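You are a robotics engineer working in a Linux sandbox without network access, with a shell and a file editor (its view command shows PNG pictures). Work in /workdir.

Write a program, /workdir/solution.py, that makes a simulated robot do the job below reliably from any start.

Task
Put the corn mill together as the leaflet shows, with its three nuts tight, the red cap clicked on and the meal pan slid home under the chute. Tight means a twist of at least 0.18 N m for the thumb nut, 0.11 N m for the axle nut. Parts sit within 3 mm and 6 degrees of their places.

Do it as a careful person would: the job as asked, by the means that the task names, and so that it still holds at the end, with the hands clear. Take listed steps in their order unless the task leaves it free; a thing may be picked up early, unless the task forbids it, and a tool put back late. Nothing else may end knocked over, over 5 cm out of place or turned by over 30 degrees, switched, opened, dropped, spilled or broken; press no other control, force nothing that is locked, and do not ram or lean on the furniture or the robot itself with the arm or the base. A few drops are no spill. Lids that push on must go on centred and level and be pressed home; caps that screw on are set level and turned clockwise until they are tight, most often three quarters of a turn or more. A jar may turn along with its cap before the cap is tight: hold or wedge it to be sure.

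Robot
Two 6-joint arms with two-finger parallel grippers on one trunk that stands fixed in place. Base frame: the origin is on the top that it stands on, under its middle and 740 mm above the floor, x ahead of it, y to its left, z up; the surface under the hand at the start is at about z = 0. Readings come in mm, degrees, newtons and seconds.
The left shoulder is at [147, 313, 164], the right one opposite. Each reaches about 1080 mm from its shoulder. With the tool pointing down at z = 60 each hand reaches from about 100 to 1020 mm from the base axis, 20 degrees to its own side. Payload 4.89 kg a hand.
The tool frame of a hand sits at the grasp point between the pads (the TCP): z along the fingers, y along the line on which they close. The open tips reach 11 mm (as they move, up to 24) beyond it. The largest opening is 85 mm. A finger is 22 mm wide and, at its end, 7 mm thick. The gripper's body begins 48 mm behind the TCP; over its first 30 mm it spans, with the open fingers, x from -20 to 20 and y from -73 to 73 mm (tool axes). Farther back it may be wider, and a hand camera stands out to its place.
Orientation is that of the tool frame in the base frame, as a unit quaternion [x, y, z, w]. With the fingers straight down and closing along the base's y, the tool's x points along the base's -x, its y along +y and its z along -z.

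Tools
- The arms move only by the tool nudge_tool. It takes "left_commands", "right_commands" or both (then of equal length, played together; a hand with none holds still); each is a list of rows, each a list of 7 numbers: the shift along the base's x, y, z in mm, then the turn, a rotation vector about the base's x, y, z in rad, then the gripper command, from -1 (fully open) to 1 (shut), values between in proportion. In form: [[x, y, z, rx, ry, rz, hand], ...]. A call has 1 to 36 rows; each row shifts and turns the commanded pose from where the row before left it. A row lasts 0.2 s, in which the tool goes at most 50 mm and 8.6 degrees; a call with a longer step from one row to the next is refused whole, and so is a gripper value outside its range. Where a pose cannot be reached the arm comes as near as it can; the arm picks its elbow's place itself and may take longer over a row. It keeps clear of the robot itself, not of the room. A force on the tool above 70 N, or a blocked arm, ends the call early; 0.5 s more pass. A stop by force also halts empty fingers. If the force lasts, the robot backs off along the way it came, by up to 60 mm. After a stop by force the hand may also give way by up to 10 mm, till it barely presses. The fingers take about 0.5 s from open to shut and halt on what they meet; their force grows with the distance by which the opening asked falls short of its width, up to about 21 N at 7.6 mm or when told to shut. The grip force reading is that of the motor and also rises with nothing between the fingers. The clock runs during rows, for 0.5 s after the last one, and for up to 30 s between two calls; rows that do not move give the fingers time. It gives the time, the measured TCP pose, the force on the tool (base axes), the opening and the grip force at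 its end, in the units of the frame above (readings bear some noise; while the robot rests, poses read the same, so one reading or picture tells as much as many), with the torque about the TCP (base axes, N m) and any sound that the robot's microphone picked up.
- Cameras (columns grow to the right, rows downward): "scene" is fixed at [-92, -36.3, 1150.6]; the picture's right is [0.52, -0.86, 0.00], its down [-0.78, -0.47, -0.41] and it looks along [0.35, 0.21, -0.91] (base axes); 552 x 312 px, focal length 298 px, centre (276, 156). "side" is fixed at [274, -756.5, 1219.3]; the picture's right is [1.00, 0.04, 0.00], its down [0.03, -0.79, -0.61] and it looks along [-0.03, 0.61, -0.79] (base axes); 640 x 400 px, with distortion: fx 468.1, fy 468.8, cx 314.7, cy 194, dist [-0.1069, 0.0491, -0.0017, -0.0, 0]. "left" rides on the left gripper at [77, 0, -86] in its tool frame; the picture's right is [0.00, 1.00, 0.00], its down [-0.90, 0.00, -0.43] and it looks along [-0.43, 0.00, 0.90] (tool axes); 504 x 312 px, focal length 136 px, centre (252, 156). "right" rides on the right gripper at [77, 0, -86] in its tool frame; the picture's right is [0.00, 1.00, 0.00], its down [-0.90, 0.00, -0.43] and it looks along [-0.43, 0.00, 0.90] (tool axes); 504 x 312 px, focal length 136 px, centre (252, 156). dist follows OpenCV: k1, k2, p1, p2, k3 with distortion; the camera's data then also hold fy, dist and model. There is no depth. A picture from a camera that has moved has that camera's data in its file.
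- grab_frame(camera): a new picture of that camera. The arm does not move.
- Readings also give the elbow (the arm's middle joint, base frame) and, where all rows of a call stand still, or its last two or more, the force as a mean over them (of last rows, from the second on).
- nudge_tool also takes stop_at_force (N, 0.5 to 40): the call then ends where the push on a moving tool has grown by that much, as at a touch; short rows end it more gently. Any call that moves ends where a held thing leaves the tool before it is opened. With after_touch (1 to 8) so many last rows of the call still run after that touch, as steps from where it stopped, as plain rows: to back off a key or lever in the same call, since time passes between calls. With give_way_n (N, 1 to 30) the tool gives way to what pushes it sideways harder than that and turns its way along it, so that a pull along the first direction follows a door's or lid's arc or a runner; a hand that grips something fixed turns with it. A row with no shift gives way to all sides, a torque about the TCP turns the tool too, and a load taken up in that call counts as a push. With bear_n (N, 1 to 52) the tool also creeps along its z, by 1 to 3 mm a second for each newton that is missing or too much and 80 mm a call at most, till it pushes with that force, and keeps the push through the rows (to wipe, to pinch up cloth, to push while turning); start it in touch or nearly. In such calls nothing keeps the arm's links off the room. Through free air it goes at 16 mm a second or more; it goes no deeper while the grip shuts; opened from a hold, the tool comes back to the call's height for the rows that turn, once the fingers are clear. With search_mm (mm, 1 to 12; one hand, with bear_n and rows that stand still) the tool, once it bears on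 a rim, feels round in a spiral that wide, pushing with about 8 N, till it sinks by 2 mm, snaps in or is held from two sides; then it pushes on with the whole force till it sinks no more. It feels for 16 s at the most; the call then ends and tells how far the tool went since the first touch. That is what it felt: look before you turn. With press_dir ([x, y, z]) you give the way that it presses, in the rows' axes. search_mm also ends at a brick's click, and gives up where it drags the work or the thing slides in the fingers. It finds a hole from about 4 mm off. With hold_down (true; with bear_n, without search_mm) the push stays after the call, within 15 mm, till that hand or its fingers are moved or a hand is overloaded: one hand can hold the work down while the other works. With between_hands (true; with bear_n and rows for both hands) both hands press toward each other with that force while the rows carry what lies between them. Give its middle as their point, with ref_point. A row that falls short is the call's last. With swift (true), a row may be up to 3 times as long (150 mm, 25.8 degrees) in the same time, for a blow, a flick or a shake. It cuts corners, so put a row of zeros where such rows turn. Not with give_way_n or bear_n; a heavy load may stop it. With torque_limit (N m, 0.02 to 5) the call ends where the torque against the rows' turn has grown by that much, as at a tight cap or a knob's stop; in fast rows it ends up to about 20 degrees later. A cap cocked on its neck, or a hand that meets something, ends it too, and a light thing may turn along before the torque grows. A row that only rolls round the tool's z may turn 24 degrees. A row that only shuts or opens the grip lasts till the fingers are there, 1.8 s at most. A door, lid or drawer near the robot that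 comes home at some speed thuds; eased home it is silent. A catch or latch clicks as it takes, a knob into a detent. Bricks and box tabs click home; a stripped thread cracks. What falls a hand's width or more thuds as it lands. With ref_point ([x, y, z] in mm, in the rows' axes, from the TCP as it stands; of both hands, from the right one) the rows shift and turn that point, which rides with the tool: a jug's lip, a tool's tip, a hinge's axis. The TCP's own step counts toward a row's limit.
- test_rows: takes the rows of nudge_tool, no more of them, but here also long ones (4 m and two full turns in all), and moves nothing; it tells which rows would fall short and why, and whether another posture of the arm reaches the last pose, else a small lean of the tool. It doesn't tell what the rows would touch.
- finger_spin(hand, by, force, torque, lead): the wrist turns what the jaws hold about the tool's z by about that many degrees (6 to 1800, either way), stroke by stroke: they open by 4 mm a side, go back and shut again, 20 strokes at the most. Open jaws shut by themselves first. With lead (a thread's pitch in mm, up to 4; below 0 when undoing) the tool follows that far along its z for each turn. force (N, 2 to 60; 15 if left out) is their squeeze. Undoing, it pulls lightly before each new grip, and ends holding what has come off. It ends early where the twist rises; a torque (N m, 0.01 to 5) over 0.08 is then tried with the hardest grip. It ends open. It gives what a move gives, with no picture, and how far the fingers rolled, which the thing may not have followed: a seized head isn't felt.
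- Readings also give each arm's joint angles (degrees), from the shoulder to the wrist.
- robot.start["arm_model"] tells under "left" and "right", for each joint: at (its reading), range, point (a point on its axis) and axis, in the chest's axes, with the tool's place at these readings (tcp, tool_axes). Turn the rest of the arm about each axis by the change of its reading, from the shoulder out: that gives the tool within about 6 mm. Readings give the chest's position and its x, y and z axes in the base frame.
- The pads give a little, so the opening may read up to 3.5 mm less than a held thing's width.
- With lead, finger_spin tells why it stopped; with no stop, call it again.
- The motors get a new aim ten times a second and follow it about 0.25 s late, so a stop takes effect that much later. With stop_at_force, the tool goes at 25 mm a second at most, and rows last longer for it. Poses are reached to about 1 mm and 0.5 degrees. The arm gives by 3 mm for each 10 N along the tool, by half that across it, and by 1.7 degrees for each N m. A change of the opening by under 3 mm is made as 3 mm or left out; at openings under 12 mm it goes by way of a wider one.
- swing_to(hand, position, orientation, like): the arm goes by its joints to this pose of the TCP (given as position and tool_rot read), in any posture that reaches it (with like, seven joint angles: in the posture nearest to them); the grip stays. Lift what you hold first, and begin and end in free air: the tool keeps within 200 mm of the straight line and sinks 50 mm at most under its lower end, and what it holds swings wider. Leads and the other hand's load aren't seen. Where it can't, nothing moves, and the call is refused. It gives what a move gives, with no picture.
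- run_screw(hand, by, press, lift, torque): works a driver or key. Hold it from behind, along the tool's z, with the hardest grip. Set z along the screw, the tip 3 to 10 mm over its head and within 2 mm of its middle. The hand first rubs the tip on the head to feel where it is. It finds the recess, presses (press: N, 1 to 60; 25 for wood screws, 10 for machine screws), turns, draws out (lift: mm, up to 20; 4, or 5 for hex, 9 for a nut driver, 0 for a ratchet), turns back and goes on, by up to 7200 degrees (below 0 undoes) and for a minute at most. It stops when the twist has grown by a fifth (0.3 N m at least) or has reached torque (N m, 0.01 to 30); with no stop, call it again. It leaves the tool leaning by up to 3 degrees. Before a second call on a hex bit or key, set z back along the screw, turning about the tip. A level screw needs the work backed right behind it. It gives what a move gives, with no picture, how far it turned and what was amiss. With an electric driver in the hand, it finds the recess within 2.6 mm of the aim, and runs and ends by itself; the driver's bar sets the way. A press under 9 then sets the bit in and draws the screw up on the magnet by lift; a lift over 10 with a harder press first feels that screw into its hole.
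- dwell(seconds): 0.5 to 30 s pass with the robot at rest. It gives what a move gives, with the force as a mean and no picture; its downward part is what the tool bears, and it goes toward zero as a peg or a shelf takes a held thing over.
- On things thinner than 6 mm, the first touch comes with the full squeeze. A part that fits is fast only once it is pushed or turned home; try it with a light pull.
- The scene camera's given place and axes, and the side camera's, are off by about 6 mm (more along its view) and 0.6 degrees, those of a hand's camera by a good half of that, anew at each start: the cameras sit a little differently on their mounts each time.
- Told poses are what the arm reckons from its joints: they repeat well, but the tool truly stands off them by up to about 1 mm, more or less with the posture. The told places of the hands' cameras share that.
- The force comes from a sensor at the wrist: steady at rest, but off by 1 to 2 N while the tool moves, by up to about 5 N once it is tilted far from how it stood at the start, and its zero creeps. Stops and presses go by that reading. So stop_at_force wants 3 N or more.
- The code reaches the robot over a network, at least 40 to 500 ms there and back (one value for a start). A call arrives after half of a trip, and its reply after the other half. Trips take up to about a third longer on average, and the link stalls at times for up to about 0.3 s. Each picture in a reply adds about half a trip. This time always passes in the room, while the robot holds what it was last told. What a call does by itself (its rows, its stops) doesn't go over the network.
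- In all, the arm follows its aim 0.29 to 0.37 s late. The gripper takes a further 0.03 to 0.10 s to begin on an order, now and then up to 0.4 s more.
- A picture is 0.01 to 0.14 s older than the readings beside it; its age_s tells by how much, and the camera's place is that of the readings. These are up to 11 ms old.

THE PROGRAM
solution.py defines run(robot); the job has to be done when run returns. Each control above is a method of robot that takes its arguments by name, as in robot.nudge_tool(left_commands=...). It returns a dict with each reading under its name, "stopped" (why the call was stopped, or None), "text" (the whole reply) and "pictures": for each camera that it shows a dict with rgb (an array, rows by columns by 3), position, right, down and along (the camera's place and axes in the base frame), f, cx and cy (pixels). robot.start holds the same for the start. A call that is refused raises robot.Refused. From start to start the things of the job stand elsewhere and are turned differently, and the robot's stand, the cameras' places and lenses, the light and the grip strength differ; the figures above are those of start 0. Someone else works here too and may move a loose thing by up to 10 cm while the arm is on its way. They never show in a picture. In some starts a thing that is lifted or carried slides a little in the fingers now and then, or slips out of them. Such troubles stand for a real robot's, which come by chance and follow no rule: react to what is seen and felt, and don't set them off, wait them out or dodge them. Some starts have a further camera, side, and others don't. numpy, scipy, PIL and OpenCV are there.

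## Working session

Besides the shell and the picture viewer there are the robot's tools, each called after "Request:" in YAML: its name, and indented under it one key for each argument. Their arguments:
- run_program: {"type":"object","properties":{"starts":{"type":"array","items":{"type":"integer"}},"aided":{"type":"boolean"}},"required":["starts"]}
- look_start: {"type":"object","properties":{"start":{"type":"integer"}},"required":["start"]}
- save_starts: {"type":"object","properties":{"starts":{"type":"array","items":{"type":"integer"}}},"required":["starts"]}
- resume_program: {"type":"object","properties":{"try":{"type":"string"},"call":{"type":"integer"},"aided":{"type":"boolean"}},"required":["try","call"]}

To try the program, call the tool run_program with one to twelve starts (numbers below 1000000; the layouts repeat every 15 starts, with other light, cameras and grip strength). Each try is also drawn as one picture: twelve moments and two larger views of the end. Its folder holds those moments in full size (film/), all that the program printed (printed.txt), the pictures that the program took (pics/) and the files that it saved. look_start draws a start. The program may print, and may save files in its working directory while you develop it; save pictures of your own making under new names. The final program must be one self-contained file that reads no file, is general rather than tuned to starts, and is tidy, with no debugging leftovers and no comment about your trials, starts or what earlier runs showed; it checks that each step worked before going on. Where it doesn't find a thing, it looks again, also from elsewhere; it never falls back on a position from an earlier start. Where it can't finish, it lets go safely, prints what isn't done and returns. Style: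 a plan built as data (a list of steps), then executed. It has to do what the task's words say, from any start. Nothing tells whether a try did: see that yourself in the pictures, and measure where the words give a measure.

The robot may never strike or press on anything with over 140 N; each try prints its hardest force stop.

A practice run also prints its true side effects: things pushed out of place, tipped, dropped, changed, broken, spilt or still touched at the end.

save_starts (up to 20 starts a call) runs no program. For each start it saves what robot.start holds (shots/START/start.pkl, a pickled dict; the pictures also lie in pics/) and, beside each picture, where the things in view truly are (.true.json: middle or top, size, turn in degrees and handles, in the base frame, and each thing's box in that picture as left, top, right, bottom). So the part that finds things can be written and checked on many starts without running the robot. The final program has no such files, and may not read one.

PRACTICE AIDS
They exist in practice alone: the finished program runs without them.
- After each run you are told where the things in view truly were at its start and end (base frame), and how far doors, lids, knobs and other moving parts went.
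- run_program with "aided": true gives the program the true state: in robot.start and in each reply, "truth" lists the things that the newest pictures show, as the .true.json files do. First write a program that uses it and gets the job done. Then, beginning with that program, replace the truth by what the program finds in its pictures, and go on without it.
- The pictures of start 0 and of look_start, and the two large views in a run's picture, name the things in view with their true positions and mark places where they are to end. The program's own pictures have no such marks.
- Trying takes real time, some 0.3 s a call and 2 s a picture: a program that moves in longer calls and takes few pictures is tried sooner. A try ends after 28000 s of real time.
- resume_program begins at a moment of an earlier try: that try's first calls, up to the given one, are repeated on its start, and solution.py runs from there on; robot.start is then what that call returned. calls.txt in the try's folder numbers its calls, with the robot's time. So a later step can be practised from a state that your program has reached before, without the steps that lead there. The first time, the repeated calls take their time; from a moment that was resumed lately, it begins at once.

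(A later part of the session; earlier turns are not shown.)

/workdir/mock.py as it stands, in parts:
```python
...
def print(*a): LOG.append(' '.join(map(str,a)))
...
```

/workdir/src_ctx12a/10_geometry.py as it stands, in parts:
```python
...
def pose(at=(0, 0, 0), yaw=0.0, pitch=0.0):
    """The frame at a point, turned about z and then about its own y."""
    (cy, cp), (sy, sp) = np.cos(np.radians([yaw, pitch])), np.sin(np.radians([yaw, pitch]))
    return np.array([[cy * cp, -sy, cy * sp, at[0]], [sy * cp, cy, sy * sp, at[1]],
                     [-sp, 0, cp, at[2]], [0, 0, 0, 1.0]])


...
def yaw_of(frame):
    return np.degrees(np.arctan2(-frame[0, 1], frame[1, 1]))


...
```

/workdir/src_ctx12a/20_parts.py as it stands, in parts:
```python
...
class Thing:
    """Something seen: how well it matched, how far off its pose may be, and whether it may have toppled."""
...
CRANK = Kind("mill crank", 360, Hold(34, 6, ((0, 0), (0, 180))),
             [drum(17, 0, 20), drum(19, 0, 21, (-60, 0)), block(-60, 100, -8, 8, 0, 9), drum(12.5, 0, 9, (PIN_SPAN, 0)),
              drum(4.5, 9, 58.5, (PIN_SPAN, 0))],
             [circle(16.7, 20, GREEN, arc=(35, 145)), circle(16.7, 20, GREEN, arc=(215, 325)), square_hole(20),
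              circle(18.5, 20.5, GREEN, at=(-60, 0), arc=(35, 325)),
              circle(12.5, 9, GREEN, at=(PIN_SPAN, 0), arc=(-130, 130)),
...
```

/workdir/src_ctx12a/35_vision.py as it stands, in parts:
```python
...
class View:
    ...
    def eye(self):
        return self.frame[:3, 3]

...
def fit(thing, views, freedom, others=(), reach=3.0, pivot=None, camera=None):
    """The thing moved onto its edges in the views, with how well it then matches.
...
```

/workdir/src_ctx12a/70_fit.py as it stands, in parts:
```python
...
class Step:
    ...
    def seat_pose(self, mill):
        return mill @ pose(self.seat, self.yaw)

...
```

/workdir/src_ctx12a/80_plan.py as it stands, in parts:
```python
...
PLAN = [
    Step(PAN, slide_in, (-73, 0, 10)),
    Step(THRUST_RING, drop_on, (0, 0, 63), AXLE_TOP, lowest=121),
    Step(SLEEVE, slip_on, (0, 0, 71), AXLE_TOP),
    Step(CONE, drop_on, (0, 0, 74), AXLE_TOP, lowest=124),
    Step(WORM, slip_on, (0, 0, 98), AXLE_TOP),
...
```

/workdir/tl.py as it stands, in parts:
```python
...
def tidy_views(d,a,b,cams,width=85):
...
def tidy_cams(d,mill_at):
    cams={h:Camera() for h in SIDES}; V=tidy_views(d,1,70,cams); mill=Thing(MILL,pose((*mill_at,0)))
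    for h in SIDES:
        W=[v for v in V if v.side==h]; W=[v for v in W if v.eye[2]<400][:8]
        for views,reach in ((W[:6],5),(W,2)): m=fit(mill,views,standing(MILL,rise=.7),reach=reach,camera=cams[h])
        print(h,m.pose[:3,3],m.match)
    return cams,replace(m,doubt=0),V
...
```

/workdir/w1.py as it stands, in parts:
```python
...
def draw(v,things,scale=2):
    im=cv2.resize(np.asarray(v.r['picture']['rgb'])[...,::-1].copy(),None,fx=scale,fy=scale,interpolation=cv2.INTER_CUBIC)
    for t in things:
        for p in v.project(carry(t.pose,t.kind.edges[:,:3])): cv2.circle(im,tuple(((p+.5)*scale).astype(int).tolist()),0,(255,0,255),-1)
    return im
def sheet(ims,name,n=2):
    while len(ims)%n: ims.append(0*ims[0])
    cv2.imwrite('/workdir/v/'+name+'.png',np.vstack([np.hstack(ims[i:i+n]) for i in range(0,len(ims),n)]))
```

Request:
run_program:
  starts: [166,167,168,169,170,171,172,173,174,175,176,177]

```text
start 166: the program ran to its end; ended at 907 s after 512 calls; force stops 0; side effects: none; picture: runs/043_start166/film.png
truly, at the start (base frame, mm): thrust ring middle [348.0, -9.0, 4.0], turned 116.0 degrees; square drive sleeve middle [460.0, -26.0, 50.0], turned 17.0 degrees; cone burr middle [593.0, 155.0, 12.0], turned 94.0 degrees; feed worm middle [159.0, 337.0, 19.0], turned -38.0 degrees; burr ring middle [303.0, 145.0, 6.0], turned 103.0 degrees; corn hopper middle [331.0, -397.0, 28.0], turned -95.0 degrees; stud spacer middle [444.0, -382.0, 4.0], turned 139.0 degrees; stud spacer middle [434.0, -286.0, 4.0], turned 150.0 degrees; spacing collar middle [94.0, -14.0, 8.0], turned -170.0 degrees; mill crank middle [522.0, 163.0, 29.0], turned -88.0 degrees; crank grip middle [381.0, -249.0, 20.0], turned 77.0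 degrees; meal pan middle [183.0, -311.0, 16.0], turned -82.0 degrees; thumb nut middle [130.0, -224.0, 8.0], turned 133.0 degrees; thumb nut middle [108.0, -109.0, 8.0], turned 125.0 degrees; grip cap middle [251.0, -224.0, 7.0], turned -15.0 degrees; axle nut middle [442.0, -168.0, 10.0], turned 111.0 degrees
truly, at the end (base frame, mm): thrust ring middle [309.0, -120.0, 67.0], turned 101.0 degrees; square drive sleeve middle [310.0, -120.0, 121.0], turned 0.0 degrees; cone burr middle [309.0, -121.0, 86.0], turned 90.0 degrees; feed worm middle [310.0, -121.0, 117.0], turned -90.0 degrees; burr ring middle [310.0, -120.0, 86.0], turned 90.0 degrees; corn hopper middle [310.0, -121.0, 120.0], turned 90.0 degrees; stud spacer middle [310.0, -209.0, 101.0], turned -175.0 degrees; stud spacer middle [309.0, -32.0, 101.0], turned 134.0 degrees; spacing collar middle [309.0, -121.0, 144.0], turned 180.0 degrees; mill crank middle [326.0, -120.0, 181.0], turned 0.0 degrees; crank grip middle [409.0, -120.0, 182.0], turned 93.0 degrees; meal pan middle [237.0, -120.0, 26.0], turned 90.0 degrees; thumb nut middle [310.0, -208.0, 112.0], turned 146.0 degrees; thumb nut middle [310.0, -32.0, 112.0], turned 29.0 degrees; grip cap middle [409.0, -120.0, 209.0], turned 0.0 degrees; axle nut middle [310.0, -120.0, 183.0], turned 80.0 degrees

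start 167: the program ran to its end; ended at 1121 s after 577 calls; force stops 0; side effects: none; picture: runs/043_start167/film.png
truly, at the start (base frame, mm): thrust ring middle [79.0, 92.0, 4.0], turned 160.0 degrees; square drive sleeve middle [584.0, 249.0, 50.0], turned 98.0 degrees; cone burr middle [214.0, 437.0, 12.0], turned 10.0 degrees; feed worm middle [427.0, 98.0, 19.0], turned -50.0 degrees; burr ring middle [290.0, 253.0, 6.0], turned -99.0 degrees; corn hopper middle [502.0, -354.0, 28.0], turned 18.0 degrees; stud spacer middle [470.0, -27.0, 4.0], turned 62.0 degrees; stud spacer middle [187.0, 49.0, 4.0], turned -72.0 degrees; spacing collar middle [62.0, 273.0, 8.0], turned -126.0 degrees; mill crank middle [428.0, 299.0, 29.0], turned -94.0 degrees; crank grip middle [203.0, -193.0, 20.0], turned 79.0 degrees; meal pan middle [222.0, -367.0, 16.0], turned 138.0 degrees; thumb nut middle [316.0, -142.0, 8.0], turned -72.0 degrees; thumb nut middle [119.0, -261.0, 8.0], turned -157.0 degrees; grip cap middle [322.0, -206.0, 7.0], turned -51.0 degrees; axle nut middle [123.0, -53.0, 10.0], turned 89.0 degrees
truly, at the end (base frame, mm): thrust ring middle [310.0, -20.0, 67.0], turned 152.0 degrees; square drive sleeve middle [310.0, -20.0, 121.0], turned 90.0 degrees; cone burr middle [310.0, -20.0, 86.0], turned 0.0 degrees; feed worm middle [310.0, -20.0, 117.0], turned -91.0 degrees; burr ring middle [309.0, -19.0, 86.0], turned -90.0 degrees; corn hopper middle [311.0, -21.0, 120.0], turned 90.0 degrees; stud spacer middle [309.0, 67.0, 101.0], turned 123.0 degrees; stud spacer middle [310.0, -107.0, 101.0], turned -124.0 degrees; spacing collar middle [310.0, -20.0, 144.0], turned -180.0 degrees; mill crank middle [327.0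, -20.0, 181.0], turned 0.0 degrees; crank grip middle [410.0, -20.0, 182.0], turned 106.0 degrees; meal pan middle [237.0, -21.0, 26.0], turned -90.0 degrees; thumb nut middle [310.0, -108.0, 112.0], turned -88.0 degrees; thumb nut middle [310.0, 68.0, 112.0], turned 143.0 degrees; grip cap middle [410.0, -20.0, 209.0], turned -36.0 degrees; axle nut middle [310.0, -20.0, 183.0], turned 104.0 degrees
thrust ring: the thrust ring was not gripped

start 168: the program ran to its end; ended at 1317 s after 633 calls; force stops 0; side effects: none; picture: runs/043_start168/film.png
truly, at the start (base frame, mm): thrust ring middle [239.0, 228.0, 4.0], turned -117.0 degrees; square drive sleeve middle [538.0, 159.0, 50.0], turned 65.0 degrees; cone burr middle [127.0, -49.0, 12.0], turned 47.0 degrees; feed worm middle [498.0, 87.0, 19.0], turned 140.0 degrees; burr ring middle [320.0, 94.0, 6.0], turned 22.0 degrees; corn hopper middle [461.0, -480.0, 28.0], turned -15.0 degrees; stud spacer middle [500.0, -158.0, 4.0], turned -71.0 degrees; stud spacer middle [349.0, -238.0, 4.0], turned -167.0 degrees; spacing collar middle [145.0, 214.0, 8.0], turned -160.0 degrees; mill crank middle [397.0, 339.0, 29.0], turned -168.0 degrees; crank grip middle [142.0, -276.0, 20.0], turned 40.0 degrees; meal pan middle [227.0, -521.0, 16.0], turned -111.0 degrees; thumb nut middle [455.0, -264.0, 8.0], turned 172.0 degrees; thumb nut middle [443.0, -120.0, 8.0], turned 85.0 degrees; grip cap middle [322.0, -434.0, 7.0], turned 25.0 degrees; axle nut middle [281.0, -293.0, 10.0], turned 108.0 degrees
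truly, at the end (base frame, mm): thrust ring middle [310.0, -120.0, 67.0], turned -94.0 degrees; square drive sleeve middle [310.0, -120.0, 121.0], turned 0.0 degrees; cone burr middle [310.0, -120.0, 86.0], turned 89.0 degrees; feed worm middle [310.0, -120.0, 117.0], turned 90.0 degrees; burr ring middle [311.0, -119.0, 86.0], turned 90.0 degrees; corn hopper middle [310.0, -120.0, 120.0], turned 90.0 degrees; stud spacer middle [310.0, -33.0, 101.0], turned -129.0 degrees; stud spacer middle [310.0, -208.0, 101.0], turned 119.0 degrees; spacing collar middle [309.0, -120.0, 144.0], turned 180.0 degrees; mill crank middle [326.0, -120.0, 181.0], turned 0.0 degrees; crank grip middle [409.0, -120.0, 182.0], turned 73.0 degrees; meal pan middle [237.0, -120.0, 26.0], turned 90.0 degrees; thumb nut middle [310.0, -208.0, 112.0], turned -175.0 degrees; thumb nut middle [310.0, -32.0, 112.0], turned 23.0 degrees; grip cap middle [409.0, -120.0, 209.0], turned 40.0 degrees; axle nut middle [310.0, -120.0, 183.0], turned 131.0 degrees
thrust ring: the right arm did not arrive: stopped in row 12 (right hand): the held thing left the tool; the commanded pose is now the measured one
thrust ring: the thrust ring did not come up with the hand
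thrust ring: the thrust ring was not gripped
corn hopper: the corn hopper did not come up with the hand

start 169: the program ran to its end; ended at 1209 s after 525 calls; force stops 0; side effects: none; picture: runs/043_start169/film.png
truly, at the start (base frame, mm): thrust ring middle [480.0, 17.0, 4.0], turned -143.0 degrees; square drive sleeve middle [381.0, 364.0, 50.0], turned 155.0 degrees; cone burr middle [96.0, 250.0, 12.0], turned 165.0 degrees; feed worm middle [381.0, 208.0, 19.0], turned -122.0 degrees; burr ring middle [172.0, 547.0, 6.0], turned -174.0 degrees; corn hopper middle [442.0, -308.0, 28.0], turned -109.0 degrees; stud spacer middle [280.0, 233.0, 4.0], turned -26.0 degrees; stud spacer middle [415.0, -89.0, 4.0], turned 42.0 degrees; spacing collar middle [326.0, 305.0, 8.0], turned -73.0 degrees; mill crank middle [502.0, 408.0, 29.0], turned 38.0 degrees; crank grip middle [252.0, -121.0, 20.0], turned 177.0 degrees; meal pan middle [331.0, -90.0, 16.0], turned -133.0 degrees; thumb nut middle [453.0, 253.0, 8.0], turned -52.0 degrees; thumb nut middle [145.0, -338.0, 8.0], turned 39.0 degrees; grip cap middle [460.0, -47.0, 7.0], turned -19.0 degrees; axle nut middle [421.0, 22.0, 10.0], turned 108.0 degrees
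truly, at the end (base frame, mm): thrust ring middle [310.0, 80.0, 67.0], turned -129.0 degrees; square drive sleeve middle [310.0, 80.0, 121.0], turned 90.0 degrees; cone burr middle [310.0, 80.0, 86.0], turned -179.0 degrees; feed worm middle [310.0, 80.0, 117.0], turned -90.0 degrees; burr ring middle [311.0, 81.0, 86.0], turned 90.0 degrees; corn hopper middle [310.0, 79.0, 120.0], turned -89.0 degrees; stud spacer middle [310.0, 168.0, 101.0], turned -12.0 degrees; stud spacer middle [311.0, -7.0, 101.0], turned 56.0 degrees; spacing collar middle [310.0, 80.0, 144.0], turned -90.0 degrees; mill crank middle [327.0, 80.0, 181.0], turned 0.0 degrees; crank grip middle [409.0, 80.0, 182.0], turned -151.0 degrees; meal pan middle [237.0, 81.0, 26.0], turned -90.0 degrees; thumb nut middle [310.0, 168.0, 112.0], turned 171.0 degrees; thumb nut middle [310.0, -8.0, 112.0], turned 78.0 degrees; grip cap middle [410.0, 80.0, 209.0], turned -20.0 degrees; axle nut middle [310.0, 80.0, 183.0], turned 122.0 degrees

start 170: the program ran to its end; ended at 993 s after 507 calls; force stops 0; side effects: none; picture: runs/043_start170/film.png
truly, at the start (base frame, mm): thrust ring middle [443.0, 100.0, 4.0], turned 95.0 degrees; square drive sleeve middle [106.0, 49.0, 50.0], turned -101.0 degrees; cone burr middle [378.0, 135.0, 12.0], turned 24.0 degrees; feed worm middle [531.0, 235.0, 19.0], turned -11.0 degrees; burr ring middle [362.0, 240.0, 6.0], turned -1.0 degrees; corn hopper middle [428.0, -421.0, 28.0], turned -110.0 degrees; stud spacer middle [222.0, -159.0, 4.0], turned -109.0 degrees; stud spacer middle [506.0, -97.0, 4.0], turned 112.0 degrees; spacing collar middle [163.0, 328.0, 8.0], turned -37.0 degrees; mill crank middle [298.0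, 409.0, 29.0], turned 156.0 degrees; crank grip middle [284.0, -167.0, 20.0], turned -38.0 degrees; meal pan middle [262.0, -402.0, 16.0], turned -34.0 degrees; thumb nut middle [148.0, 116.0, 8.0], turned 117.0 degrees; thumb nut middle [82.0, -157.0, 8.0], turned -60.0 degrees; grip cap middle [330.0, -213.0, 7.0], turned 161.0 degrees; axle nut middle [121.0, -8.0, 10.0], turned -30.0 degrees
truly, at the end (base frame, mm): thrust ring middle [310.0, -20.0, 67.0], turned 91.0 degrees; square drive sleeve middle [309.0, -20.0, 121.0], turned -90.0 degrees; cone burr middle [309.0, -20.0, 86.0], turned 0.0 degrees; feed worm middle [310.0, -20.0, 117.0], turned -90.0 degrees; burr ring middle [310.0, -19.0, 86.0], turned -90.0 degrees; corn hopper middle [309.0, -21.0, 120.0], turned 90.0 degrees; stud spacer middle [309.0, -108.0, 101.0], turned -155.0 degrees; stud spacer middle [309.0, 67.0, 101.0], turned 171.0 degrees; spacing collar middle [310.0, -20.0, 144.0], turned -90.0 degrees; mill crank middle [326.0, -20.0, 181.0], turned 0.0 degrees; crank grip middle [409.0, -20.0, 182.0], turned -24.0 degrees; meal pan middle [237.0, -20.0, 26.0], turned 90.0 degrees; thumb nut middle [310.0, 68.0, 112.0], turned 22.0 degrees; thumb nut middle [310.0, -108.0, 112.0], turned -145.0 degrees; grip cap middle [409.0, -20.0, 209.0], turned 175.0 degrees; axle nut middle [310.0, -20.0, 183.0], turned -100.0 degrees

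start 171: the program ran to its end; ended at 1155 s after 547 calls; force stops 0; side effects: none; picture: runs/043_start171/film.png
truly, at the start (base frame, mm): thrust ring middle [415.0, 115.0, 4.0], turned -153.0 degrees; square drive sleeve middle [437.0, 223.0, 50.0], turned -107.0 degrees; cone burr middle [89.0, 181.0, 12.0], turned 97.0 degrees; feed worm middle [149.0, 290.0, 19.0], turned -174.0 degrees; burr ring middle [325.0, 327.0, 6.0], turned -86.0 degrees; corn hopper middle [387.0, -380.0, 28.0], turned 92.0 degrees; stud spacer middle [29.0, -176.0, 4.0], turned -3.0 degrees; stud spacer middle [466.0, -39.0, 4.0], turned 138.0 degrees; spacing collar middle [469.0, 136.0, 8.0], turned -106.0 degrees; mill crank middle [535.0, 330.0, 29.0], turned 60.0 degrees; crank grip middle [280.0, -261.0, 20.0], turned 42.0 degrees; meal pan middle [177.0, -497.0, 16.0], turned 49.0 degrees; thumb nut middle [60.0, -299.0, 8.0], turned -138.0 degrees; thumb nut middle [372.0, -199.0, 8.0], turned -67.0 degrees; grip cap middle [470.0, -157.0, 7.0], turned 164.0 degrees; axle nut middle [260.0, -139.0, 10.0], turned 82.0 degrees
truly, at the end (base frame, mm): thrust ring middle [310.0, -20.0, 67.0], turned -153.0 degrees; square drive sleeve middle [309.0, -20.0, 121.0], turned 180.0 degrees; cone burr middle [309.0, -20.0, 86.0], turned 89.0 degrees; feed worm middle [310.0, -20.0, 117.0], turned 180.0 degrees; burr ring middle [310.0, -19.0, 86.0], turned 90.0 degrees; corn hopper middle [311.0, -19.0, 120.0], turned -90.0 degrees; stud spacer middle [310.0, -107.0, 101.0], turned 27.0 degrees; stud spacer middle [310.0, 69.0, 101.0], turned 154.0 degrees; spacing collar middle [309.0, -20.0, 144.0], turned -90.0 degrees; mill crank middle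 [326.0, -20.0, 181.0], turned 0.0 degrees; crank grip middle [409.0, -20.0, 182.0], turned 73.0 degrees; meal pan middle [237.0, -20.0, 26.0], turned -90.0 degrees; thumb nut middle [310.0, -108.0, 112.0], turned -107.0 degrees; thumb nut middle [310.0, 68.0, 112.0], turned -128.0 degrees; grip cap middle [409.0, -20.0, 209.0], turned 179.0 degrees; axle nut middle [310.0, -20.0, 183.0], turned 99.0 degrees
burr ring: the burr ring was not gripped

start 172: the program ran to its end; ended at 1056 s after 580 calls; force stops 0; side effects: none; picture: runs/043_start172/film.png
truly, at the start (base frame, mm): thrust ring middle [313.0, 11.0, 4.0], turned 72.0 degrees; square drive sleeve middle [202.0, -264.0, 50.0], turned -13.0 degrees; cone burr middle [101.0, 235.0, 12.0], turned 109.0 degrees; feed worm middle [225.0, 203.0, 19.0], turned 47.0 degrees; burr ring middle [334.0, 192.0, 6.0], turned -89.0 degrees; corn hopper middle [407.0, -373.0, 28.0], turned 157.0 degrees; stud spacer middle [308.0, -243.0, 4.0], turned 39.0 degrees; stud spacer middle [487.0, -108.0, 4.0], turned 122.0 degrees; spacing collar middle [202.0, 78.0, 8.0], turned -164.0 degrees; mill crank middle [482.0, 228.0, 29.0], turned -106.0 degrees; crank grip middle [442.0, -24.0, 20.0], turned 178.0 degrees; meal pan middle [322.0, -514.0, 16.0], turned -8.0 degrees; thumb nut middle [176.0, -328.0, 8.0], turned -41.0 degrees; thumb nut middle [169.0, -400.0, 8.0], turned -102.0 degrees; grip cap middle [400.0, -124.0, 7.0], turned -21.0 degrees; axle nut middle [133.0, -9.0, 10.0], turned -101.0 degrees
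truly, at the end (base frame, mm): thrust ring middle [310.0, -120.0, 67.0], turned 64.0 degrees; square drive sleeve middle [310.0, -120.0, 121.0], turned 2.0 degrees; cone burr middle [310.0, -120.0, 86.0], turned 90.0 degrees; feed worm middle [310.0, -120.0, 117.0], turned 3.0 degrees; burr ring middle [310.0, -120.0, 86.0], turned -90.0 degrees; corn hopper middle [310.0, -120.0, 120.0], turned -90.0 degrees; stud spacer middle [310.0, -207.0, 101.0], turned 69.0 degrees; stud spacer middle [310.0, -32.0, 101.0], turned 135.0 degrees; spacing collar middle [310.0, -120.0, 144.0], turned -87.0 degrees; mill crank middle [327.0, -120.0, 181.0], turned 1.0 degrees; crank grip middle [409.0, -119.0, 182.0], turned 166.0 degrees; meal pan middle [237.0, -119.0, 26.0], turned 90.0 degrees; thumb nut middle [310.0, -32.0, 112.0], turned -102.0 degrees; thumb nut middle [310.0, -208.0, 112.0], turned -96.0 degrees; grip cap middle [438.0, -246.0, 9.0], turned -5.0 degrees; axle nut middle [310.0, -120.0, 183.0], turned -85.0 degrees
cone burr: the cone burr was not gripped
grip cap: the grip cap is not between the fingers
Not done: grip cap (the cap does not click on)

start 173: the program ran to its end; ended at 954 s after 501 calls; force stops 0; side effects: none; picture: runs/043_start173/film.png
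truly, at the start (base frame, mm): thrust ring middle [328.0, 237.0, 4.0], turned -96.0 degrees; square drive sleeve middle [269.0, -57.0, 50.0], turned -103.0 degrees; cone burr middle [438.0, 208.0, 12.0], turned -118.0 degrees; feed worm middle [332.0, 597.0, 19.0], turned 103.0 degrees; burr ring middle [266.0, 407.0, 6.0], turned -27.0 degrees; corn hopper middle [368.0, -359.0, 28.0], turned -179.0 degrees; stud spacer middle [422.0, -108.0, 4.0], turned 127.0 degrees; stud spacer middle [140.0, 1.0, 4.0], turned -125.0 degrees; spacing collar middle [212.0, 230.0, 8.0], turned -172.0 degrees; mill crank middle [556.0, 405.0, 29.0], turned -134.0 degrees; crank grip middle [344.0, -48.0, 20.0], turned 74.0 degrees; meal pan middle [150.0, -264.0, 16.0], turned 49.0 degrees; thumb nut middle [146.0, 80.0, 8.0], turned -118.0 degrees; thumb nut middle [350.0, -152.0, 8.0], turned 137.0 degrees; grip cap middle [25.0, -107.0, 7.0], turned 135.0 degrees; axle nut middle [467.0, -18.0, 10.0], turned -79.0 degrees
truly, at the end (base frame, mm): thrust ring middle [310.0, 80.0, 67.0], turned 174.0 degrees; square drive sleeve middle [310.0, 80.0, 121.0], turned -89.0 degrees; cone burr middle [310.0, 80.0, 86.0], turned -89.0 degrees; feed worm middle [310.0, 80.0, 117.0], turned 1.0 degrees; burr ring middle [310.0, 81.0, 86.0], turned -91.0 degrees; corn hopper middle [310.0, 81.0, 120.0], turned -91.0 degrees; stud spacer middle [310.0, -8.0, 101.0], turned 142.0 degrees; stud spacer middle [309.0, 168.0, 101.0], turned -125.0 degrees; spacing collar middle [309.0, 80.0, 144.0], turned -179.0 degrees; mill crank middle [326.0, 80.0, 181.0], turned 1.0 degrees; crank grip middle [409.0, 81.0, 182.0], turned 89.0 degrees; meal pan middle [237.0, 79.0, 26.0], turned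 90.0 degrees; thumb nut middle [310.0, 168.0, 112.0], turned 155.0 degrees; thumb nut middle [310.0, -8.0, 112.0], turned 49.0 degrees; grip cap middle [409.0, 81.0, 209.0], turned 47.0 degrees; axle nut middle [310.0, 80.0, 183.0], turned -135.0 degrees

start 174: the program ran to its end; ended at 1093 s after 553 calls; force stops 0; side effects: none; picture: runs/043_start174/film.png
truly, at the start (base frame, mm): thrust ring middle [421.0, -90.0, 4.0], turned 55.0 degrees; square drive sleeve middle [477.0, -177.0, 50.0], turned -157.0 degrees; cone burr middle [156.0, 338.0, 12.0], turned -103.0 degrees; feed worm middle [185.0, 55.0, 19.0], turned -164.0 degrees; burr ring middle [331.0, 202.0, 6.0], turned -84.0 degrees; corn hopper middle [390.0, -370.0, 28.0], turned -93.0 degrees; stud spacer middle [139.0, -100.0, 4.0], turned -15.0 degrees; stud spacer middle [228.0, -560.0, 4.0], turned -15.0 degrees; spacing collar middle [444.0, 79.0, 8.0], turned 56.0 degrees; mill crank middle [497.0, 269.0, 29.0], turned -68.0 degrees; crank grip middle [229.0, -375.0, 20.0], turned -12.0 degrees; meal pan middle [491.0, -290.0, 16.0], turned -4.0 degrees; thumb nut middle [415.0, -22.0, 8.0], turned -135.0 degrees; thumb nut middle [192.0, -215.0, 8.0], turned 139.0 degrees; grip cap middle [163.0, -396.0, 7.0], turned 115.0 degrees; axle nut middle [288.0, -324.0, 10.0], turned 43.0 degrees
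truly, at the end (base frame, mm): thrust ring middle [310.0, -70.0, 67.0], turned 63.0 degrees; square drive sleeve middle [310.0, -70.0, 121.0], turned -180.0 degrees; cone burr middle [309.0, -70.0, 86.0], turned -90.0 degrees; feed worm middle [310.0, -70.0, 117.0], turned -179.0 degrees; burr ring middle [310.0, -71.0, 86.0], turned -90.0 degrees; corn hopper middle [311.0, -70.0, 120.0], turned 90.0 degrees; stud spacer middle [310.0, 18.0, 101.0], turned -30.0 degrees; spacing collar middle [310.0, -70.0, 144.0], turned 0.0 degrees; mill crank middle [327.0, -70.0, 181.0], turned 0.0 degrees; crank grip middle [409.0, -70.0, 182.0], turned 16.0 degrees; meal pan middle [237.0, -70.0, 26.0], turned -90.0 degrees; thumb nut middle [310.0, 18.0, 112.0], turned 143.0 degrees; thumb nut middle [310.0, -158.0, 112.0], turned 170.0 degrees; grip cap middle [410.0, -70.0, 209.0], turned 143.0 degrees; axle nut middle [310.0, -70.0, 183.0], turned 32.0 degrees; cactus middle [660.0, 750.0, 81.0], turned -50.0 degrees

start 175: the program ran to its end; ended at 1125 s after 545 calls; force stops 0; side effects: none; picture: runs/043_start175/film.png
truly, at the start (base frame, mm): thrust ring middle [359.0, 154.0, 4.0], turned -168.0 degrees; square drive sleeve middle [336.0, 375.0, 50.0], turned 148.0 degrees; cone burr middle [259.0, 158.0, 12.0], turned -77.0 degrees; feed worm middle [516.0, 357.0, 19.0], turned 141.0 degrees; burr ring middle [59.0, 220.0, 6.0], turned -66.0 degrees; corn hopper middle [406.0, -329.0, 28.0], turned -15.0 degrees; stud spacer middle [430.0, 29.0, 4.0], turned 72.0 degrees; stud spacer middle [315.0, -154.0, 4.0], turned -94.0 degrees; spacing collar middle [128.0, -21.0, 8.0], turned 52.0 degrees; mill crank middle [472.0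, 171.0, 29.0], turned 82.0 degrees; crank grip middle [383.0, -210.0, 20.0], turned 174.0 degrees; meal pan middle [205.0, -237.0, 16.0], turned -91.0 degrees; thumb nut middle [409.0, -91.0, 8.0], turned -136.0 degrees; thumb nut middle [324.0, -447.0, 8.0], turned -152.0 degrees; grip cap middle [209.0, -356.0, 7.0], turned -12.0 degrees; axle nut middle [256.0, -142.0, 10.0], turned -55.0 degrees
truly, at the end (base frame, mm): thrust ring middle [309.0, -20.0, 67.0], turned 152.0 degrees; square drive sleeve middle [309.0, -20.0, 121.0], turned 88.0 degrees; cone burr middle [309.0, -20.0, 86.0], turned -91.0 degrees; feed worm middle [309.0, -20.0, 117.0], turned -2.0 degrees; burr ring middle [310.0, -21.0, 86.0], turned -90.0 degrees; corn hopper middle [309.0, -21.0, 120.0], turned 90.0 degrees; stud spacer middle [310.0, 67.0, 101.0], turned 71.0 degrees; stud spacer middle [311.0, -109.0, 101.0], turned -133.0 degrees; spacing collar middle [309.0, -20.0, 144.0], turned -2.0 degrees; mill crank middle [326.0, -20.0, 181.0], turned 0.0 degrees; crank grip middle [409.0, -20.0, 182.0], turned -167.0 degrees; meal pan middle [237.0, -20.0, 26.0], turned 90.0 degrees; thumb nut middle [310.0, 68.0, 112.0], turned 162.0 degrees; thumb nut middle [310.0, -108.0, 112.0], turned -104.0 degrees; grip cap middle [409.0, -20.0, 209.0], turned -26.0 degrees; axle nut middle [310.0, -20.0, 183.0], turned -41.0 degrees
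thrust ring: the thrust ring did not come up with the hand
feed worm: the feed worm did not come up with the hand

start 176: the program ran to its end; ended at 1313 s after 670 calls; force stops 0; side effects: none; picture: runs/043_start176/film.png
truly, at the start (base frame, mm): thrust ring middle [120.0, 42.0, 4.0], turned 175.0 degrees; square drive sleeve middle [444.0, 106.0, 50.0], turned -129.0 degrees; cone burr middle [276.0, 108.0, 12.0], turned -166.0 degrees; feed worm middle [309.0, 485.0, 19.0], turned 14.0 degrees; burr ring middle [322.0, 271.0, 6.0], turned -83.0 degrees; corn hopper middle [448.0, -380.0, 28.0], turned 127.0 degrees; stud spacer middle [156.0, -124.0, 4.0], turned -80.0 degrees; stud spacer middle [184.0, 42.0, 4.0], turned -86.0 degrees; spacing collar middle [204.0, 201.0, 8.0], turned -5.0 degrees; mill crank middle [507.0, 351.0, 29.0], turned 84.0 degrees; crank grip middle [78.0, -82.0, 20.0], turned 56.0 degrees; meal pan middle [38.0, -181.0, 16.0], turned -129.0 degrees; thumb nut middle [451.0, 17.0, 8.0], turned -109.0 degrees; thumb nut middle [287.0, -469.0, 8.0], turned 58.0 degrees; grip cap middle [253.0, -169.0, 7.0], turned 52.0 degrees; axle nut middle [389.0, -223.0, 10.0], turned -145.0 degrees
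truly, at the end (base frame, mm): thrust ring middle [310.0, -20.0, 67.0], turned 138.0 degrees; square drive sleeve middle [309.0, -20.0, 121.0], turned 179.0 degrees; cone burr middle [310.0, -20.0, 86.0], turned -180.0 degrees; feed worm middle [309.0, -20.0, 117.0], turned -93.0 degrees; burr ring middle [309.0, -21.0, 86.0], turned 90.0 degrees; corn hopper middle [310.0, -21.0, 120.0], turned -91.0 degrees; stud spacer middle [310.0, 67.0, 101.0], turned -80.0 degrees; spacing collar middle [309.0, -20.0, 144.0], turned -1.0 degrees; mill crank middle [326.0, -20.0, 181.0], turned -1.0 degrees; crank grip middle [410.0, -20.0, 182.0], turned 87.0 degrees; meal pan middle [237.0, -20.0, 26.0], turned -90.0 degrees; thumb nut middle [310.0, 68.0, 112.0], turned -173.0 degrees; thumb nut middle [310.0, -108.0, 112.0], turned 58.0 degrees; grip cap middle [409.0, -21.0, 209.0], turned 68.0 degrees; axle nut middle [310.0, -20.0, 183.0], turned -145.0 degrees; cactus middle [660.0, 800.0, 81.0], turned -50.0 degrees
grip cap: the fingers met something over the crank's grip
Not done: grip cap (the grip cap was not found)

start 177: the program ran to its end; ended at 1024 s after 515 calls; force stops 0; side effects: none; picture: runs/043_start177/film.png
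truly, at the start (base frame, mm): thrust ring middle [349.0, 78.0, 4.0], turned -129.0 degrees; square drive sleeve middle [123.0, -162.0, 50.0], turned -2.0 degrees; cone burr middle [274.0, 73.0, 12.0], turned 80.0 degrees; feed worm middle [417.0, 201.0, 19.0], turned 54.0 degrees; burr ring middle [81.0, 221.0, 6.0], turned -78.0 degrees; corn hopper middle [390.0, -454.0, 28.0], turned -141.0 degrees; stud spacer middle [468.0, -134.0, 4.0], turned 135.0 degrees; stud spacer middle [382.0, -297.0, 4.0], turned -62.0 degrees; spacing collar middle [420.0, -19.0, 8.0], turned -120.0 degrees; mill crank middle [378.0, 307.0, 29.0], turned 3.0 degrees; crank grip middle [143.0, -586.0, 20.0], turned 18.0 degrees; meal pan middle [186.0, -441.0, 16.0], turned 72.0 degrees; thumb nut middle [448.0, -210.0, 8.0], turned -5.0 degrees; thumb nut middle [172.0, 0.0, 8.0], turned -9.0 degrees; grip cap middle [227.0, -346.0, 7.0], turned 115.0 degrees; axle nut middle [418.0, 71.0, 10.0], turned -153.0 degrees
truly, at the end (base frame, mm): cone burr middle [309.0, -120.0, 86.0], turned 89.0 degrees; feed worm middle [310.0, -121.0, 117.0], turned 0.0 degrees; burr ring middle [310.0, -119.0, 86.0], turned 90.0 degrees; corn hopper middle [310.0, -119.0, 120.0], turned -90.0 degrees; stud spacer middle [310.0, -31.0, 101.0], turned 150.0 degrees; stud spacer middle [309.0, -207.0, 101.0], turned -31.0 degrees; spacing collar middle [310.0, -121.0, 144.0], turned -89.0 degrees; mill crank middle [326.0, -121.0, 181.0], turned 0.0 degrees; crank grip middle [410.0, -120.0, 182.0], turned 91.0 degrees; meal pan middle [237.0, -120.0, 26.0], turned -90.0 degrees; thumb nut middle [310.0, -32.0, 112.0], turned -51.0 degrees; thumb nut middle [310.0, -208.0, 112.0], turned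 -131.0 degrees; grip cap middle [409.0, -121.0, 209.0], turned 145.0 degrees; axle nut middle [310.0, -120.0, 183.0], turned 117.0 degrees; cactus middle [660.0, 700.0, 81.0], turned -50.0 degrees
```

```bash
cd /workdir; grep -h "" runs/03[157]_*/printed.txt | sort | uniq -c | sort -rn | cut -c1-150 | head -40; tail -45 runs/043_start172/calls.txt | tr '\n' ';'; cat w10.py
```

```text
     13 crank grip: the crank grip has been moved
     11 thrust ring: that is a thumb nut
      9 grip cap: the arms are in each other's way
      3 stud spacer: the stud spacer was not gripped
      3 mill crank: the mill crank did not come up with the hand
      3 meal pan: the meal pan was not gripped
      3 crank grip: the fingers met something over the crank grip
      3 crank grip: the crank grip did not come up with the hand
      2 thumb nut: the thumb nut did not come up with the hand
      2 meal pan: the pan does not slide home
      2 feed worm: the feed worm did not come up with the hand
      2 corn hopper: the corn hopper did not come up with the hand
      2 cone burr: the cone burr did not come up with the hand
      2 burr ring: the burr ring did not come up with the hand
      2 Not done: crank grip, grip cap (the crank grip could not be fitted)
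      1 thumb nut: the thumb nut was not gripped
      1 thrust ring: the thrust ring is no longer where it was
      1 stud spacer: the stud spacer did not come up with the hand
      1 square drive sleeve: the right arm did not arrive: stopped in row 5 (right hand): the held thing left the tool; the commanded pose is now the 
      1 square drive sleeve: the left arm did not arrive: stopped in row 11 (left hand): the held thing left the tool; the commanded pose is now the m
      1 mill crank: the mill crank was not gripped
      1 meal pan: the pan does not stand between its rails
      1 meal pan: the meal pan has slid down the fingers
      1 meal pan: the meal pan did not come up with the hand
      1 meal pan: the left arm did not arrive: stopped in row 16 (left hand): the held thing left the tool; the commanded pose is now the measured one
      1 grip cap: the hand has no way to the seat of the grip cap
      1 feed worm: the left arm did not arrive: stopped in row 19 (left hand): the held thing left the tool; the commanded pose is now the measured on
      1 crank grip: the crank grip was not gripped
      1 crank grip: the crank grip is not between the fingers
      1 crank grip: the crank grip is no longer where it was
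      1 crank grip: the crank grip has slid down the fingers
      1 cone burr: the left arm did not arrive: stopped in row 11 (left hand): the held thing left the tool; the commanded pose is now the measured on
      1 burr ring: the left arm did not arrive: stopped in row 16 (left hand): the held thing left the tool; the commanded pose is now the measured on
      1 burr ring: the burr ring was not gripped
      1 burr ring: the burr ring has been moved
      1 burr ring: the burr ring does not sit in the fingers as it did
      1 The hands could not be parked: the arms are in each other's way
      1 Not done: thrust ring, square drive sleeve, cone burr, feed worm, burr ring, corn hopper, stud spacer, stud spacer, thumb nut, thumb nut, spac
      1 Not done: grip cap (the grip cap could not be fitted)
      1 Not done: feed worm, burr ring, corn hopper, stud spacer, stud spacer, thumb nut, thumb nut, spacing collar, mill crank, axle nut, crank grip,
536 990.1 s nudge_tool;537 990.1 s grab_frame;538 991.7 s nudge_tool;539 993.2 s nudge_tool;540 993.2 s grab_frame;541 994.4 s nudge_tool;542 996.5 s nudge_tool;543 996.5 s grab_frame;544 998.5 s nudge_tool;545 998.6 s grab_frame;546 999.9 s nudge_tool;547 1001.2 s nudge_tool;548 1002.5 s nudge_tool;549 1004.8 s nudge_tool;550 1006.5 s nudge_tool;551 1008.1 s nudge_tool;552 1010.5 s nudge_tool;553 1011.8 s nudge_tool;554 1012.9 s nudge_tool;555 1014.2 s nudge_tool;556 1015.1 s nudge_tool;557 1017.4 s nudge_tool;558 1018.7 s nudge_tool;559 1019.8 s nudge_tool;560 1021.8 s nudge_tool;561 1022.6 s nudge_tool;562 1023.7 s nudge_tool;563 1025.0 s nudge_tool;564 1026.3 s nudge_tool;565 1027.6 s nudge_tool;566 1030.4 s nudge_tool;567 1032.1 s nudge_tool;568 1033.8 s nudge_tool;569 1035.5 s nudge_tool;570 1036.8 s nudge_tool;571 1038.2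 s nudge_tool;572 1039.4 s nudge_tool;573 1040.2 s nudge_tool;574 1042.5 s nudge_tool;575 1043.8 s nudge_tool;576 1044.9 s nudge_tool;577 1046.0 s nudge_tool;578 1046.8 s nudge_tool;579 1053.8 s nudge_tool;580 1056.1 s nudge_tool;import cv2,glob,json,sys,numpy as np
d,a,b=sys.argv[1],int(sys.argv[2]),int(sys.argv[3]); n=int(sys.argv[4]) if len(sys.argv)>4 else 3; ims=[]
for f in sorted(glob.glob(f'runs/{d}/pics/*.png')):
    k=int(f.split('/')[-1].split('_')[0])
    if a<=k<=b and ('left' in f or 'right' in f):
        im=cv2.imread(f); j=json.load(open(f[:-3]+'json')); cv2.putText(im,f"{k} {np.round(j['position'])}",(2,14),0,.5,(255,0,255),2); ims.append(im)
while len(ims)%n: ims.append(0*ims[0])
cv2.imwrite('v/w10.png',np.vstack([np.hstack(ims[i:i+n]) for i in range(0,len(ims),n)])); print(len(ims))
```

```bash
cd /workdir && python w10.py 043_start172 505 580 3; sed -n 500,536p runs/043_start172/calls.txt | tr '\n' ';'; ls runs/043_start172/
```

```text
9
500 917.2 s grab_frame;501 919.9 s nudge_tool;502 919.9 s grab_frame;503 921.3 s nudge_tool;504 926.0 s nudge_tool;505 927.2 s nudge_tool;506 928.3 s nudge_tool;507 929.8 s nudge_tool;508 938.7 s nudge_tool;509 938.8 s test_rows;510 941.5 s nudge_tool;511 941.5 s grab_frame;512 942.9 s nudge_tool;513 944.6 s nudge_tool;514 944.6 s grab_frame;515 947.6 s nudge_tool;516 959.6 s nudge_tool;517 961.1 s nudge_tool;518 961.3 s test_rows;519 969.2 s nudge_tool;520 970.2 s nudge_tool;521 970.3 s grab_frame;522 971.7 s nudge_tool;523 973.3 s nudge_tool;524 973.4 s grab_frame;525 974.5 s nudge_tool;526 976.6 s nudge_tool;527 976.6 s grab_frame;528 977.8 s nudge_tool;529 979.1 s nudge_tool;530 980.8 s nudge_tool;531 982.6 s nudge_tool;532 983.5 s nudge_tool;533 985.6 s nudge_tool;534 987.3 s nudge_tool;535 987.4 s test_rows;536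 990.1 s nudge_tool;calls.txt
film
film.png
pics
printed.txt
solution.py
```

View /workdir/v/w10.png

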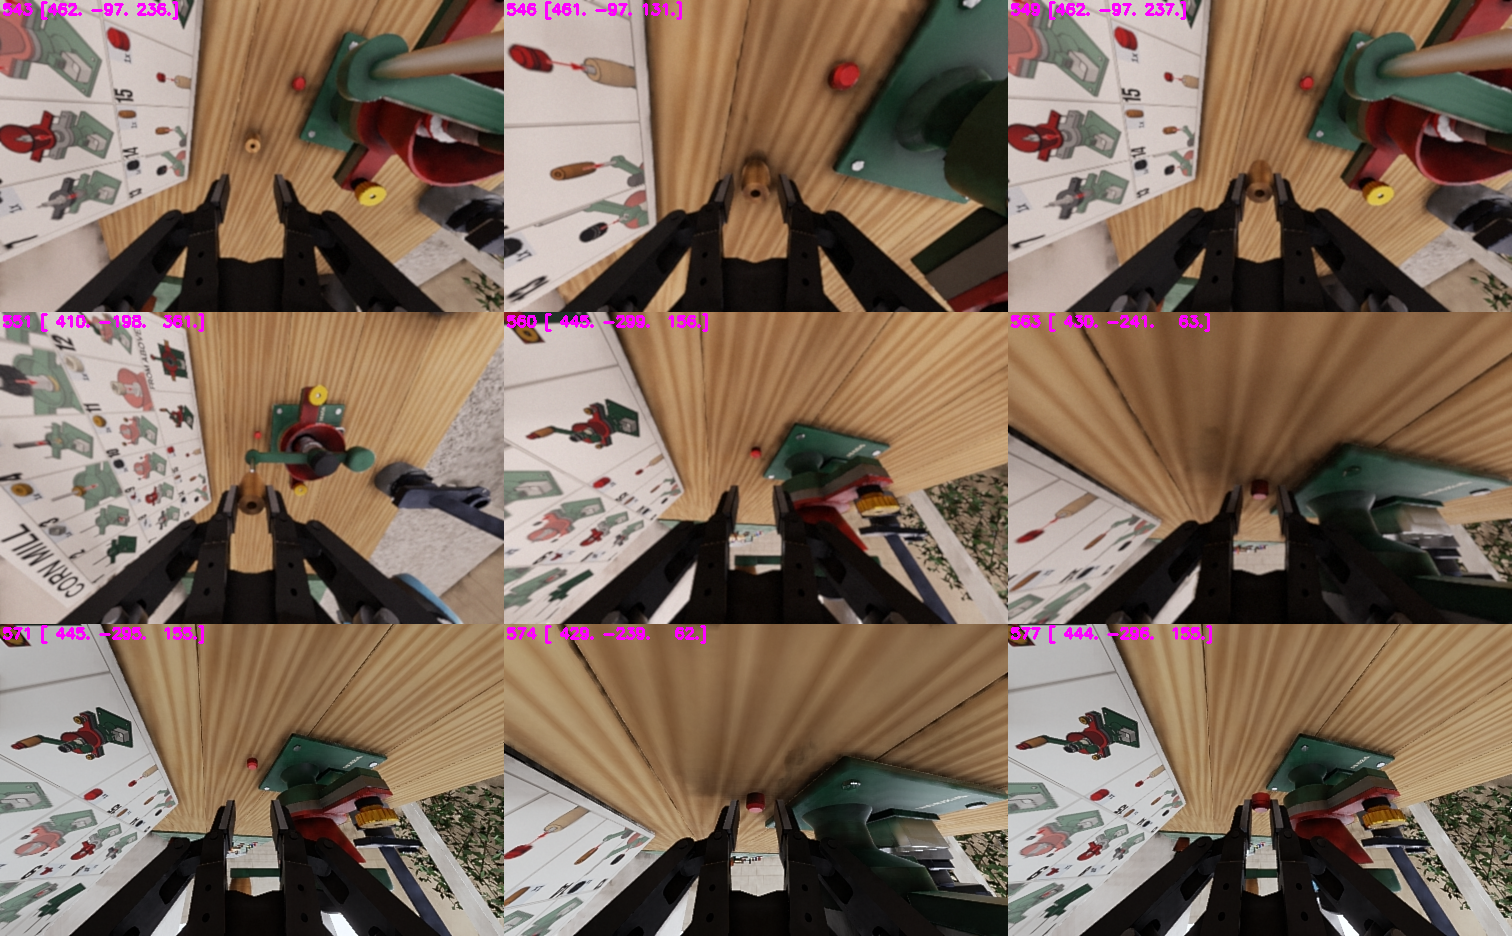

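```bash
cd /workdir && ls runs/043_start172/pics | tail -12; python w10.py 043_start172 578 700 2; python - <<'E'
import cv2
im=cv2.imread('/workdir/v/w10.png'); cv2.imwrite('/workdir/v/w10.png',cv2.resize(im,None,fx=1.5,fy=1.5,interpolation=cv2.INTER_CUBIC))
E
```

```text
574_right.json
574_right.png
577_right.json
577_right.png
587_right.json
587_right.png
590_right.json
590_right.png
593_right.json
593_right.png
595_right.json
595_right.png
4
```

View /workdir/v/w10.png

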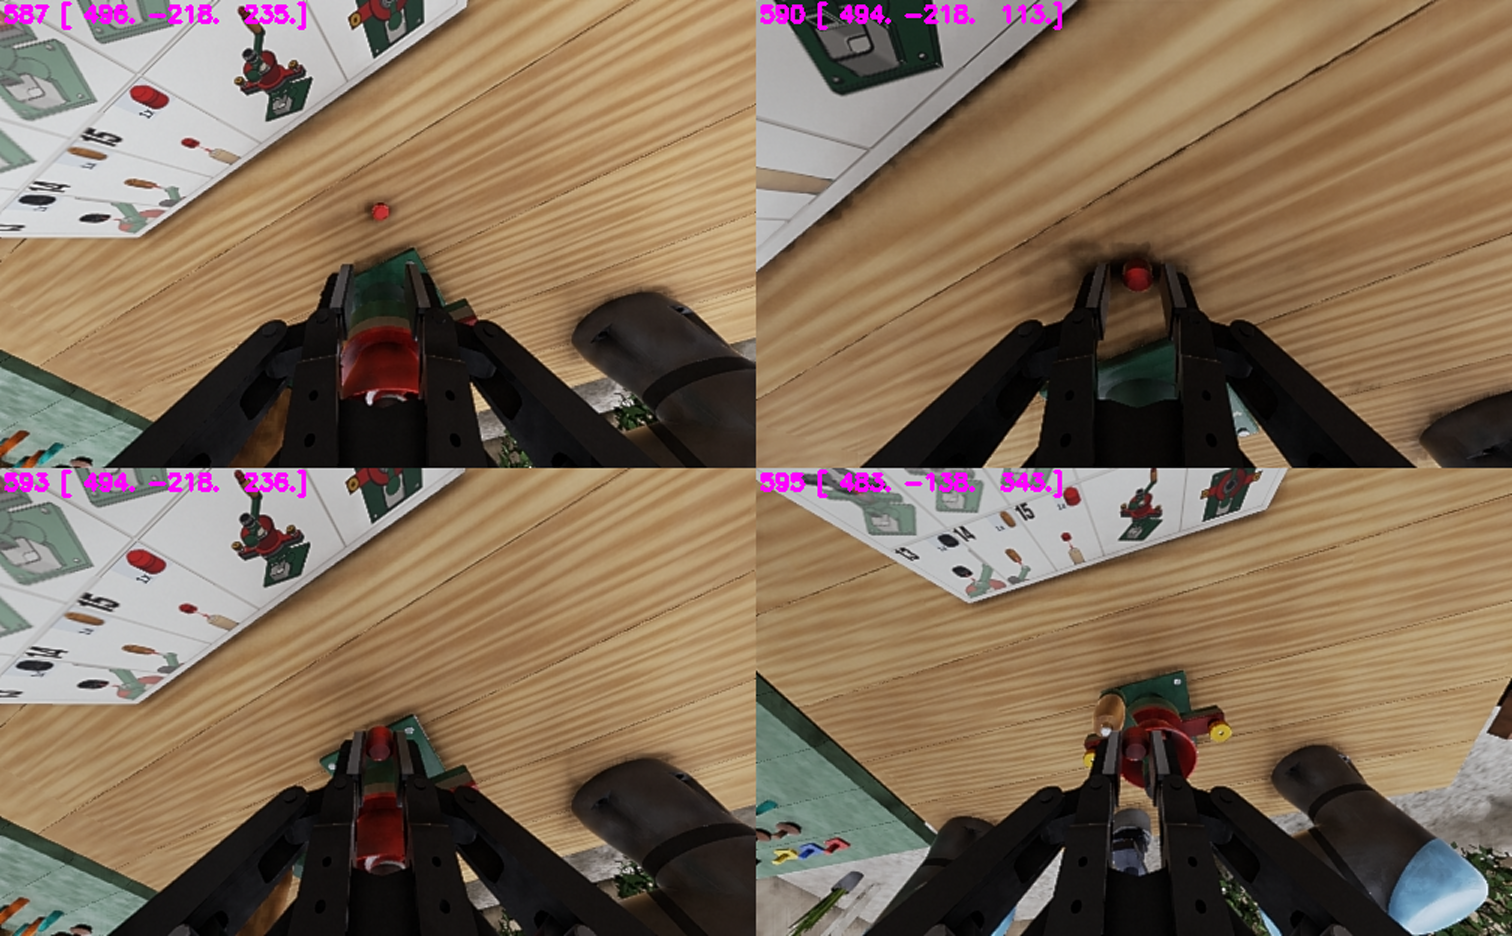

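```bash
cd /workdir && cat > w50.py <<'E'
exec(open('tl.py').read())
d=sys.argv[1]; at=eval(sys.argv[2]); cams,mill,V=tidy_cams(d,at)
S=tidy_views(d,int(sys.argv[3]),int(sys.argv[4]),cams,30)
fixed=[mill]+[Thing(s.kind,s.seat_pose(mill.pose),doubt=0) for s in PLAN[:12]]
ims=[]
for v in S:
    R=[fit(Thing(CRANK,mill.pose@pose((0,0,152),y)),[v],(.4,.4,.5,0,0,6),fixed,reach=3) for y in range(-36,37,6)]
    b=max(R,key=lambda t:t.match); print(v.k,v.eye.round(),'yaw %.1f match %.2f'%(yaw_of(b.pose),b.match),np.array([t.match for t in R]))
    ims.append(draw(v,[b],1)); cv2.putText(ims[-1],str(v.k),(2,14),0,.5,(255,0,255),2)
sheet(ims,'w50',3)
E
python w50.py 043_start172 "(310,-120)" 540 600; ls runs/043_start176/pics | tail -150 | grep png | head -30 | tr '\n' ' '; grep -c . runs/043_start176/calls.txt
```

```text
left [ 310.29 -120.02    0.01] 0.5745819016118607
right [ 309.53 -118.97   -0.05] 0.6803420934243066
543 [462. -98. 235.] yaw -0.5 match 0.03 [0.   0.   0.   0.   0.   0.   0.03 0.   0.01 0.   0.01 0.01 0.01]
546 [461. -98. 130.] yaw -36.0 match 0.00 [0. 0. 0. 0. 0. 0. 0. 0. 0. 0. 0. 0. 0.]
549 [462. -98. 236.] yaw -0.6 match 0.03 [0.   0.   0.   0.   0.   0.   0.03 0.   0.   0.   0.01 0.   0.01]
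551 [ 409. -199.  360.] yaw -0.2 match 0.30 [0.01 0.03 0.01 0.02 0.02 0.27 0.3  0.24 0.03 0.01 0.   0.01 0.01]
560 [ 445. -299.  154.] yaw 32.5 match 0.00 [0. 0. 0. 0. 0. 0. 0. 0. 0. 0. 0. 0. 0.]
563 [ 430. -241.   61.] yaw -36.0 match 0.00 [0. 0. 0. 0. 0. 0. 0. 0. 0. 0. 0. 0. 0.]
571 [ 446. -296.  151.] yaw 28.6 match 0.00 [0. 0. 0. 0. 0. 0. 0. 0. 0. 0. 0. 0. 0.]
574 [ 430. -240.   57.] yaw -36.0 match 0.00 [0. 0. 0. 0. 0. 0. 0. 0. 0. 0. 0. 0. 0.]
577 [ 445. -296.  150.] yaw 29.5 match 0.00 [0. 0. 0. 0. 0. 0. 0. 0. 0. 0. 0. 0. 0.]
587 [ 499. -219.  232.] yaw -31.3 match 0.01 [0.   0.01 0.   0.   0.   0.   0.   0.   0.   0.   0.   0.   0.  ]
590 [ 497. -219.  109.] yaw -36.0 match 0.00 [0. 0. 0. 0. 0. 0. 0. 0. 0. 0. 0. 0. 0.]
593 [ 496. -219.  232.] yaw -25.0 match 0.01 [0.   0.01 0.01 0.   0.01 0.   0.   0.   0.   0.   0.   0.   0.  ]
595 [ 486. -138.  340.] yaw -21.8 match 0.07 [0.05 0.05 0.07 0.03 0.02 0.04 0.05 0.03 0.04 0.04 0.04 0.05 0.05]
494_left.png 538_left.png 541_left.png 544_left.png 546_left.png 555_left.png 558_left.png 561_left.png 563_left.png 577_left.png 579_left.png 581_left.png 583_left.png 585_left.png 588_right.png 590_right.png 592_right.png 594_right.png 596_right.png 599_left.png 602_left.png 604_left.png 606_left.png 608_left.png 610_left.png 613_right.png 615_right.png 617_right.png 619_right.png 621_right.png 670
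```

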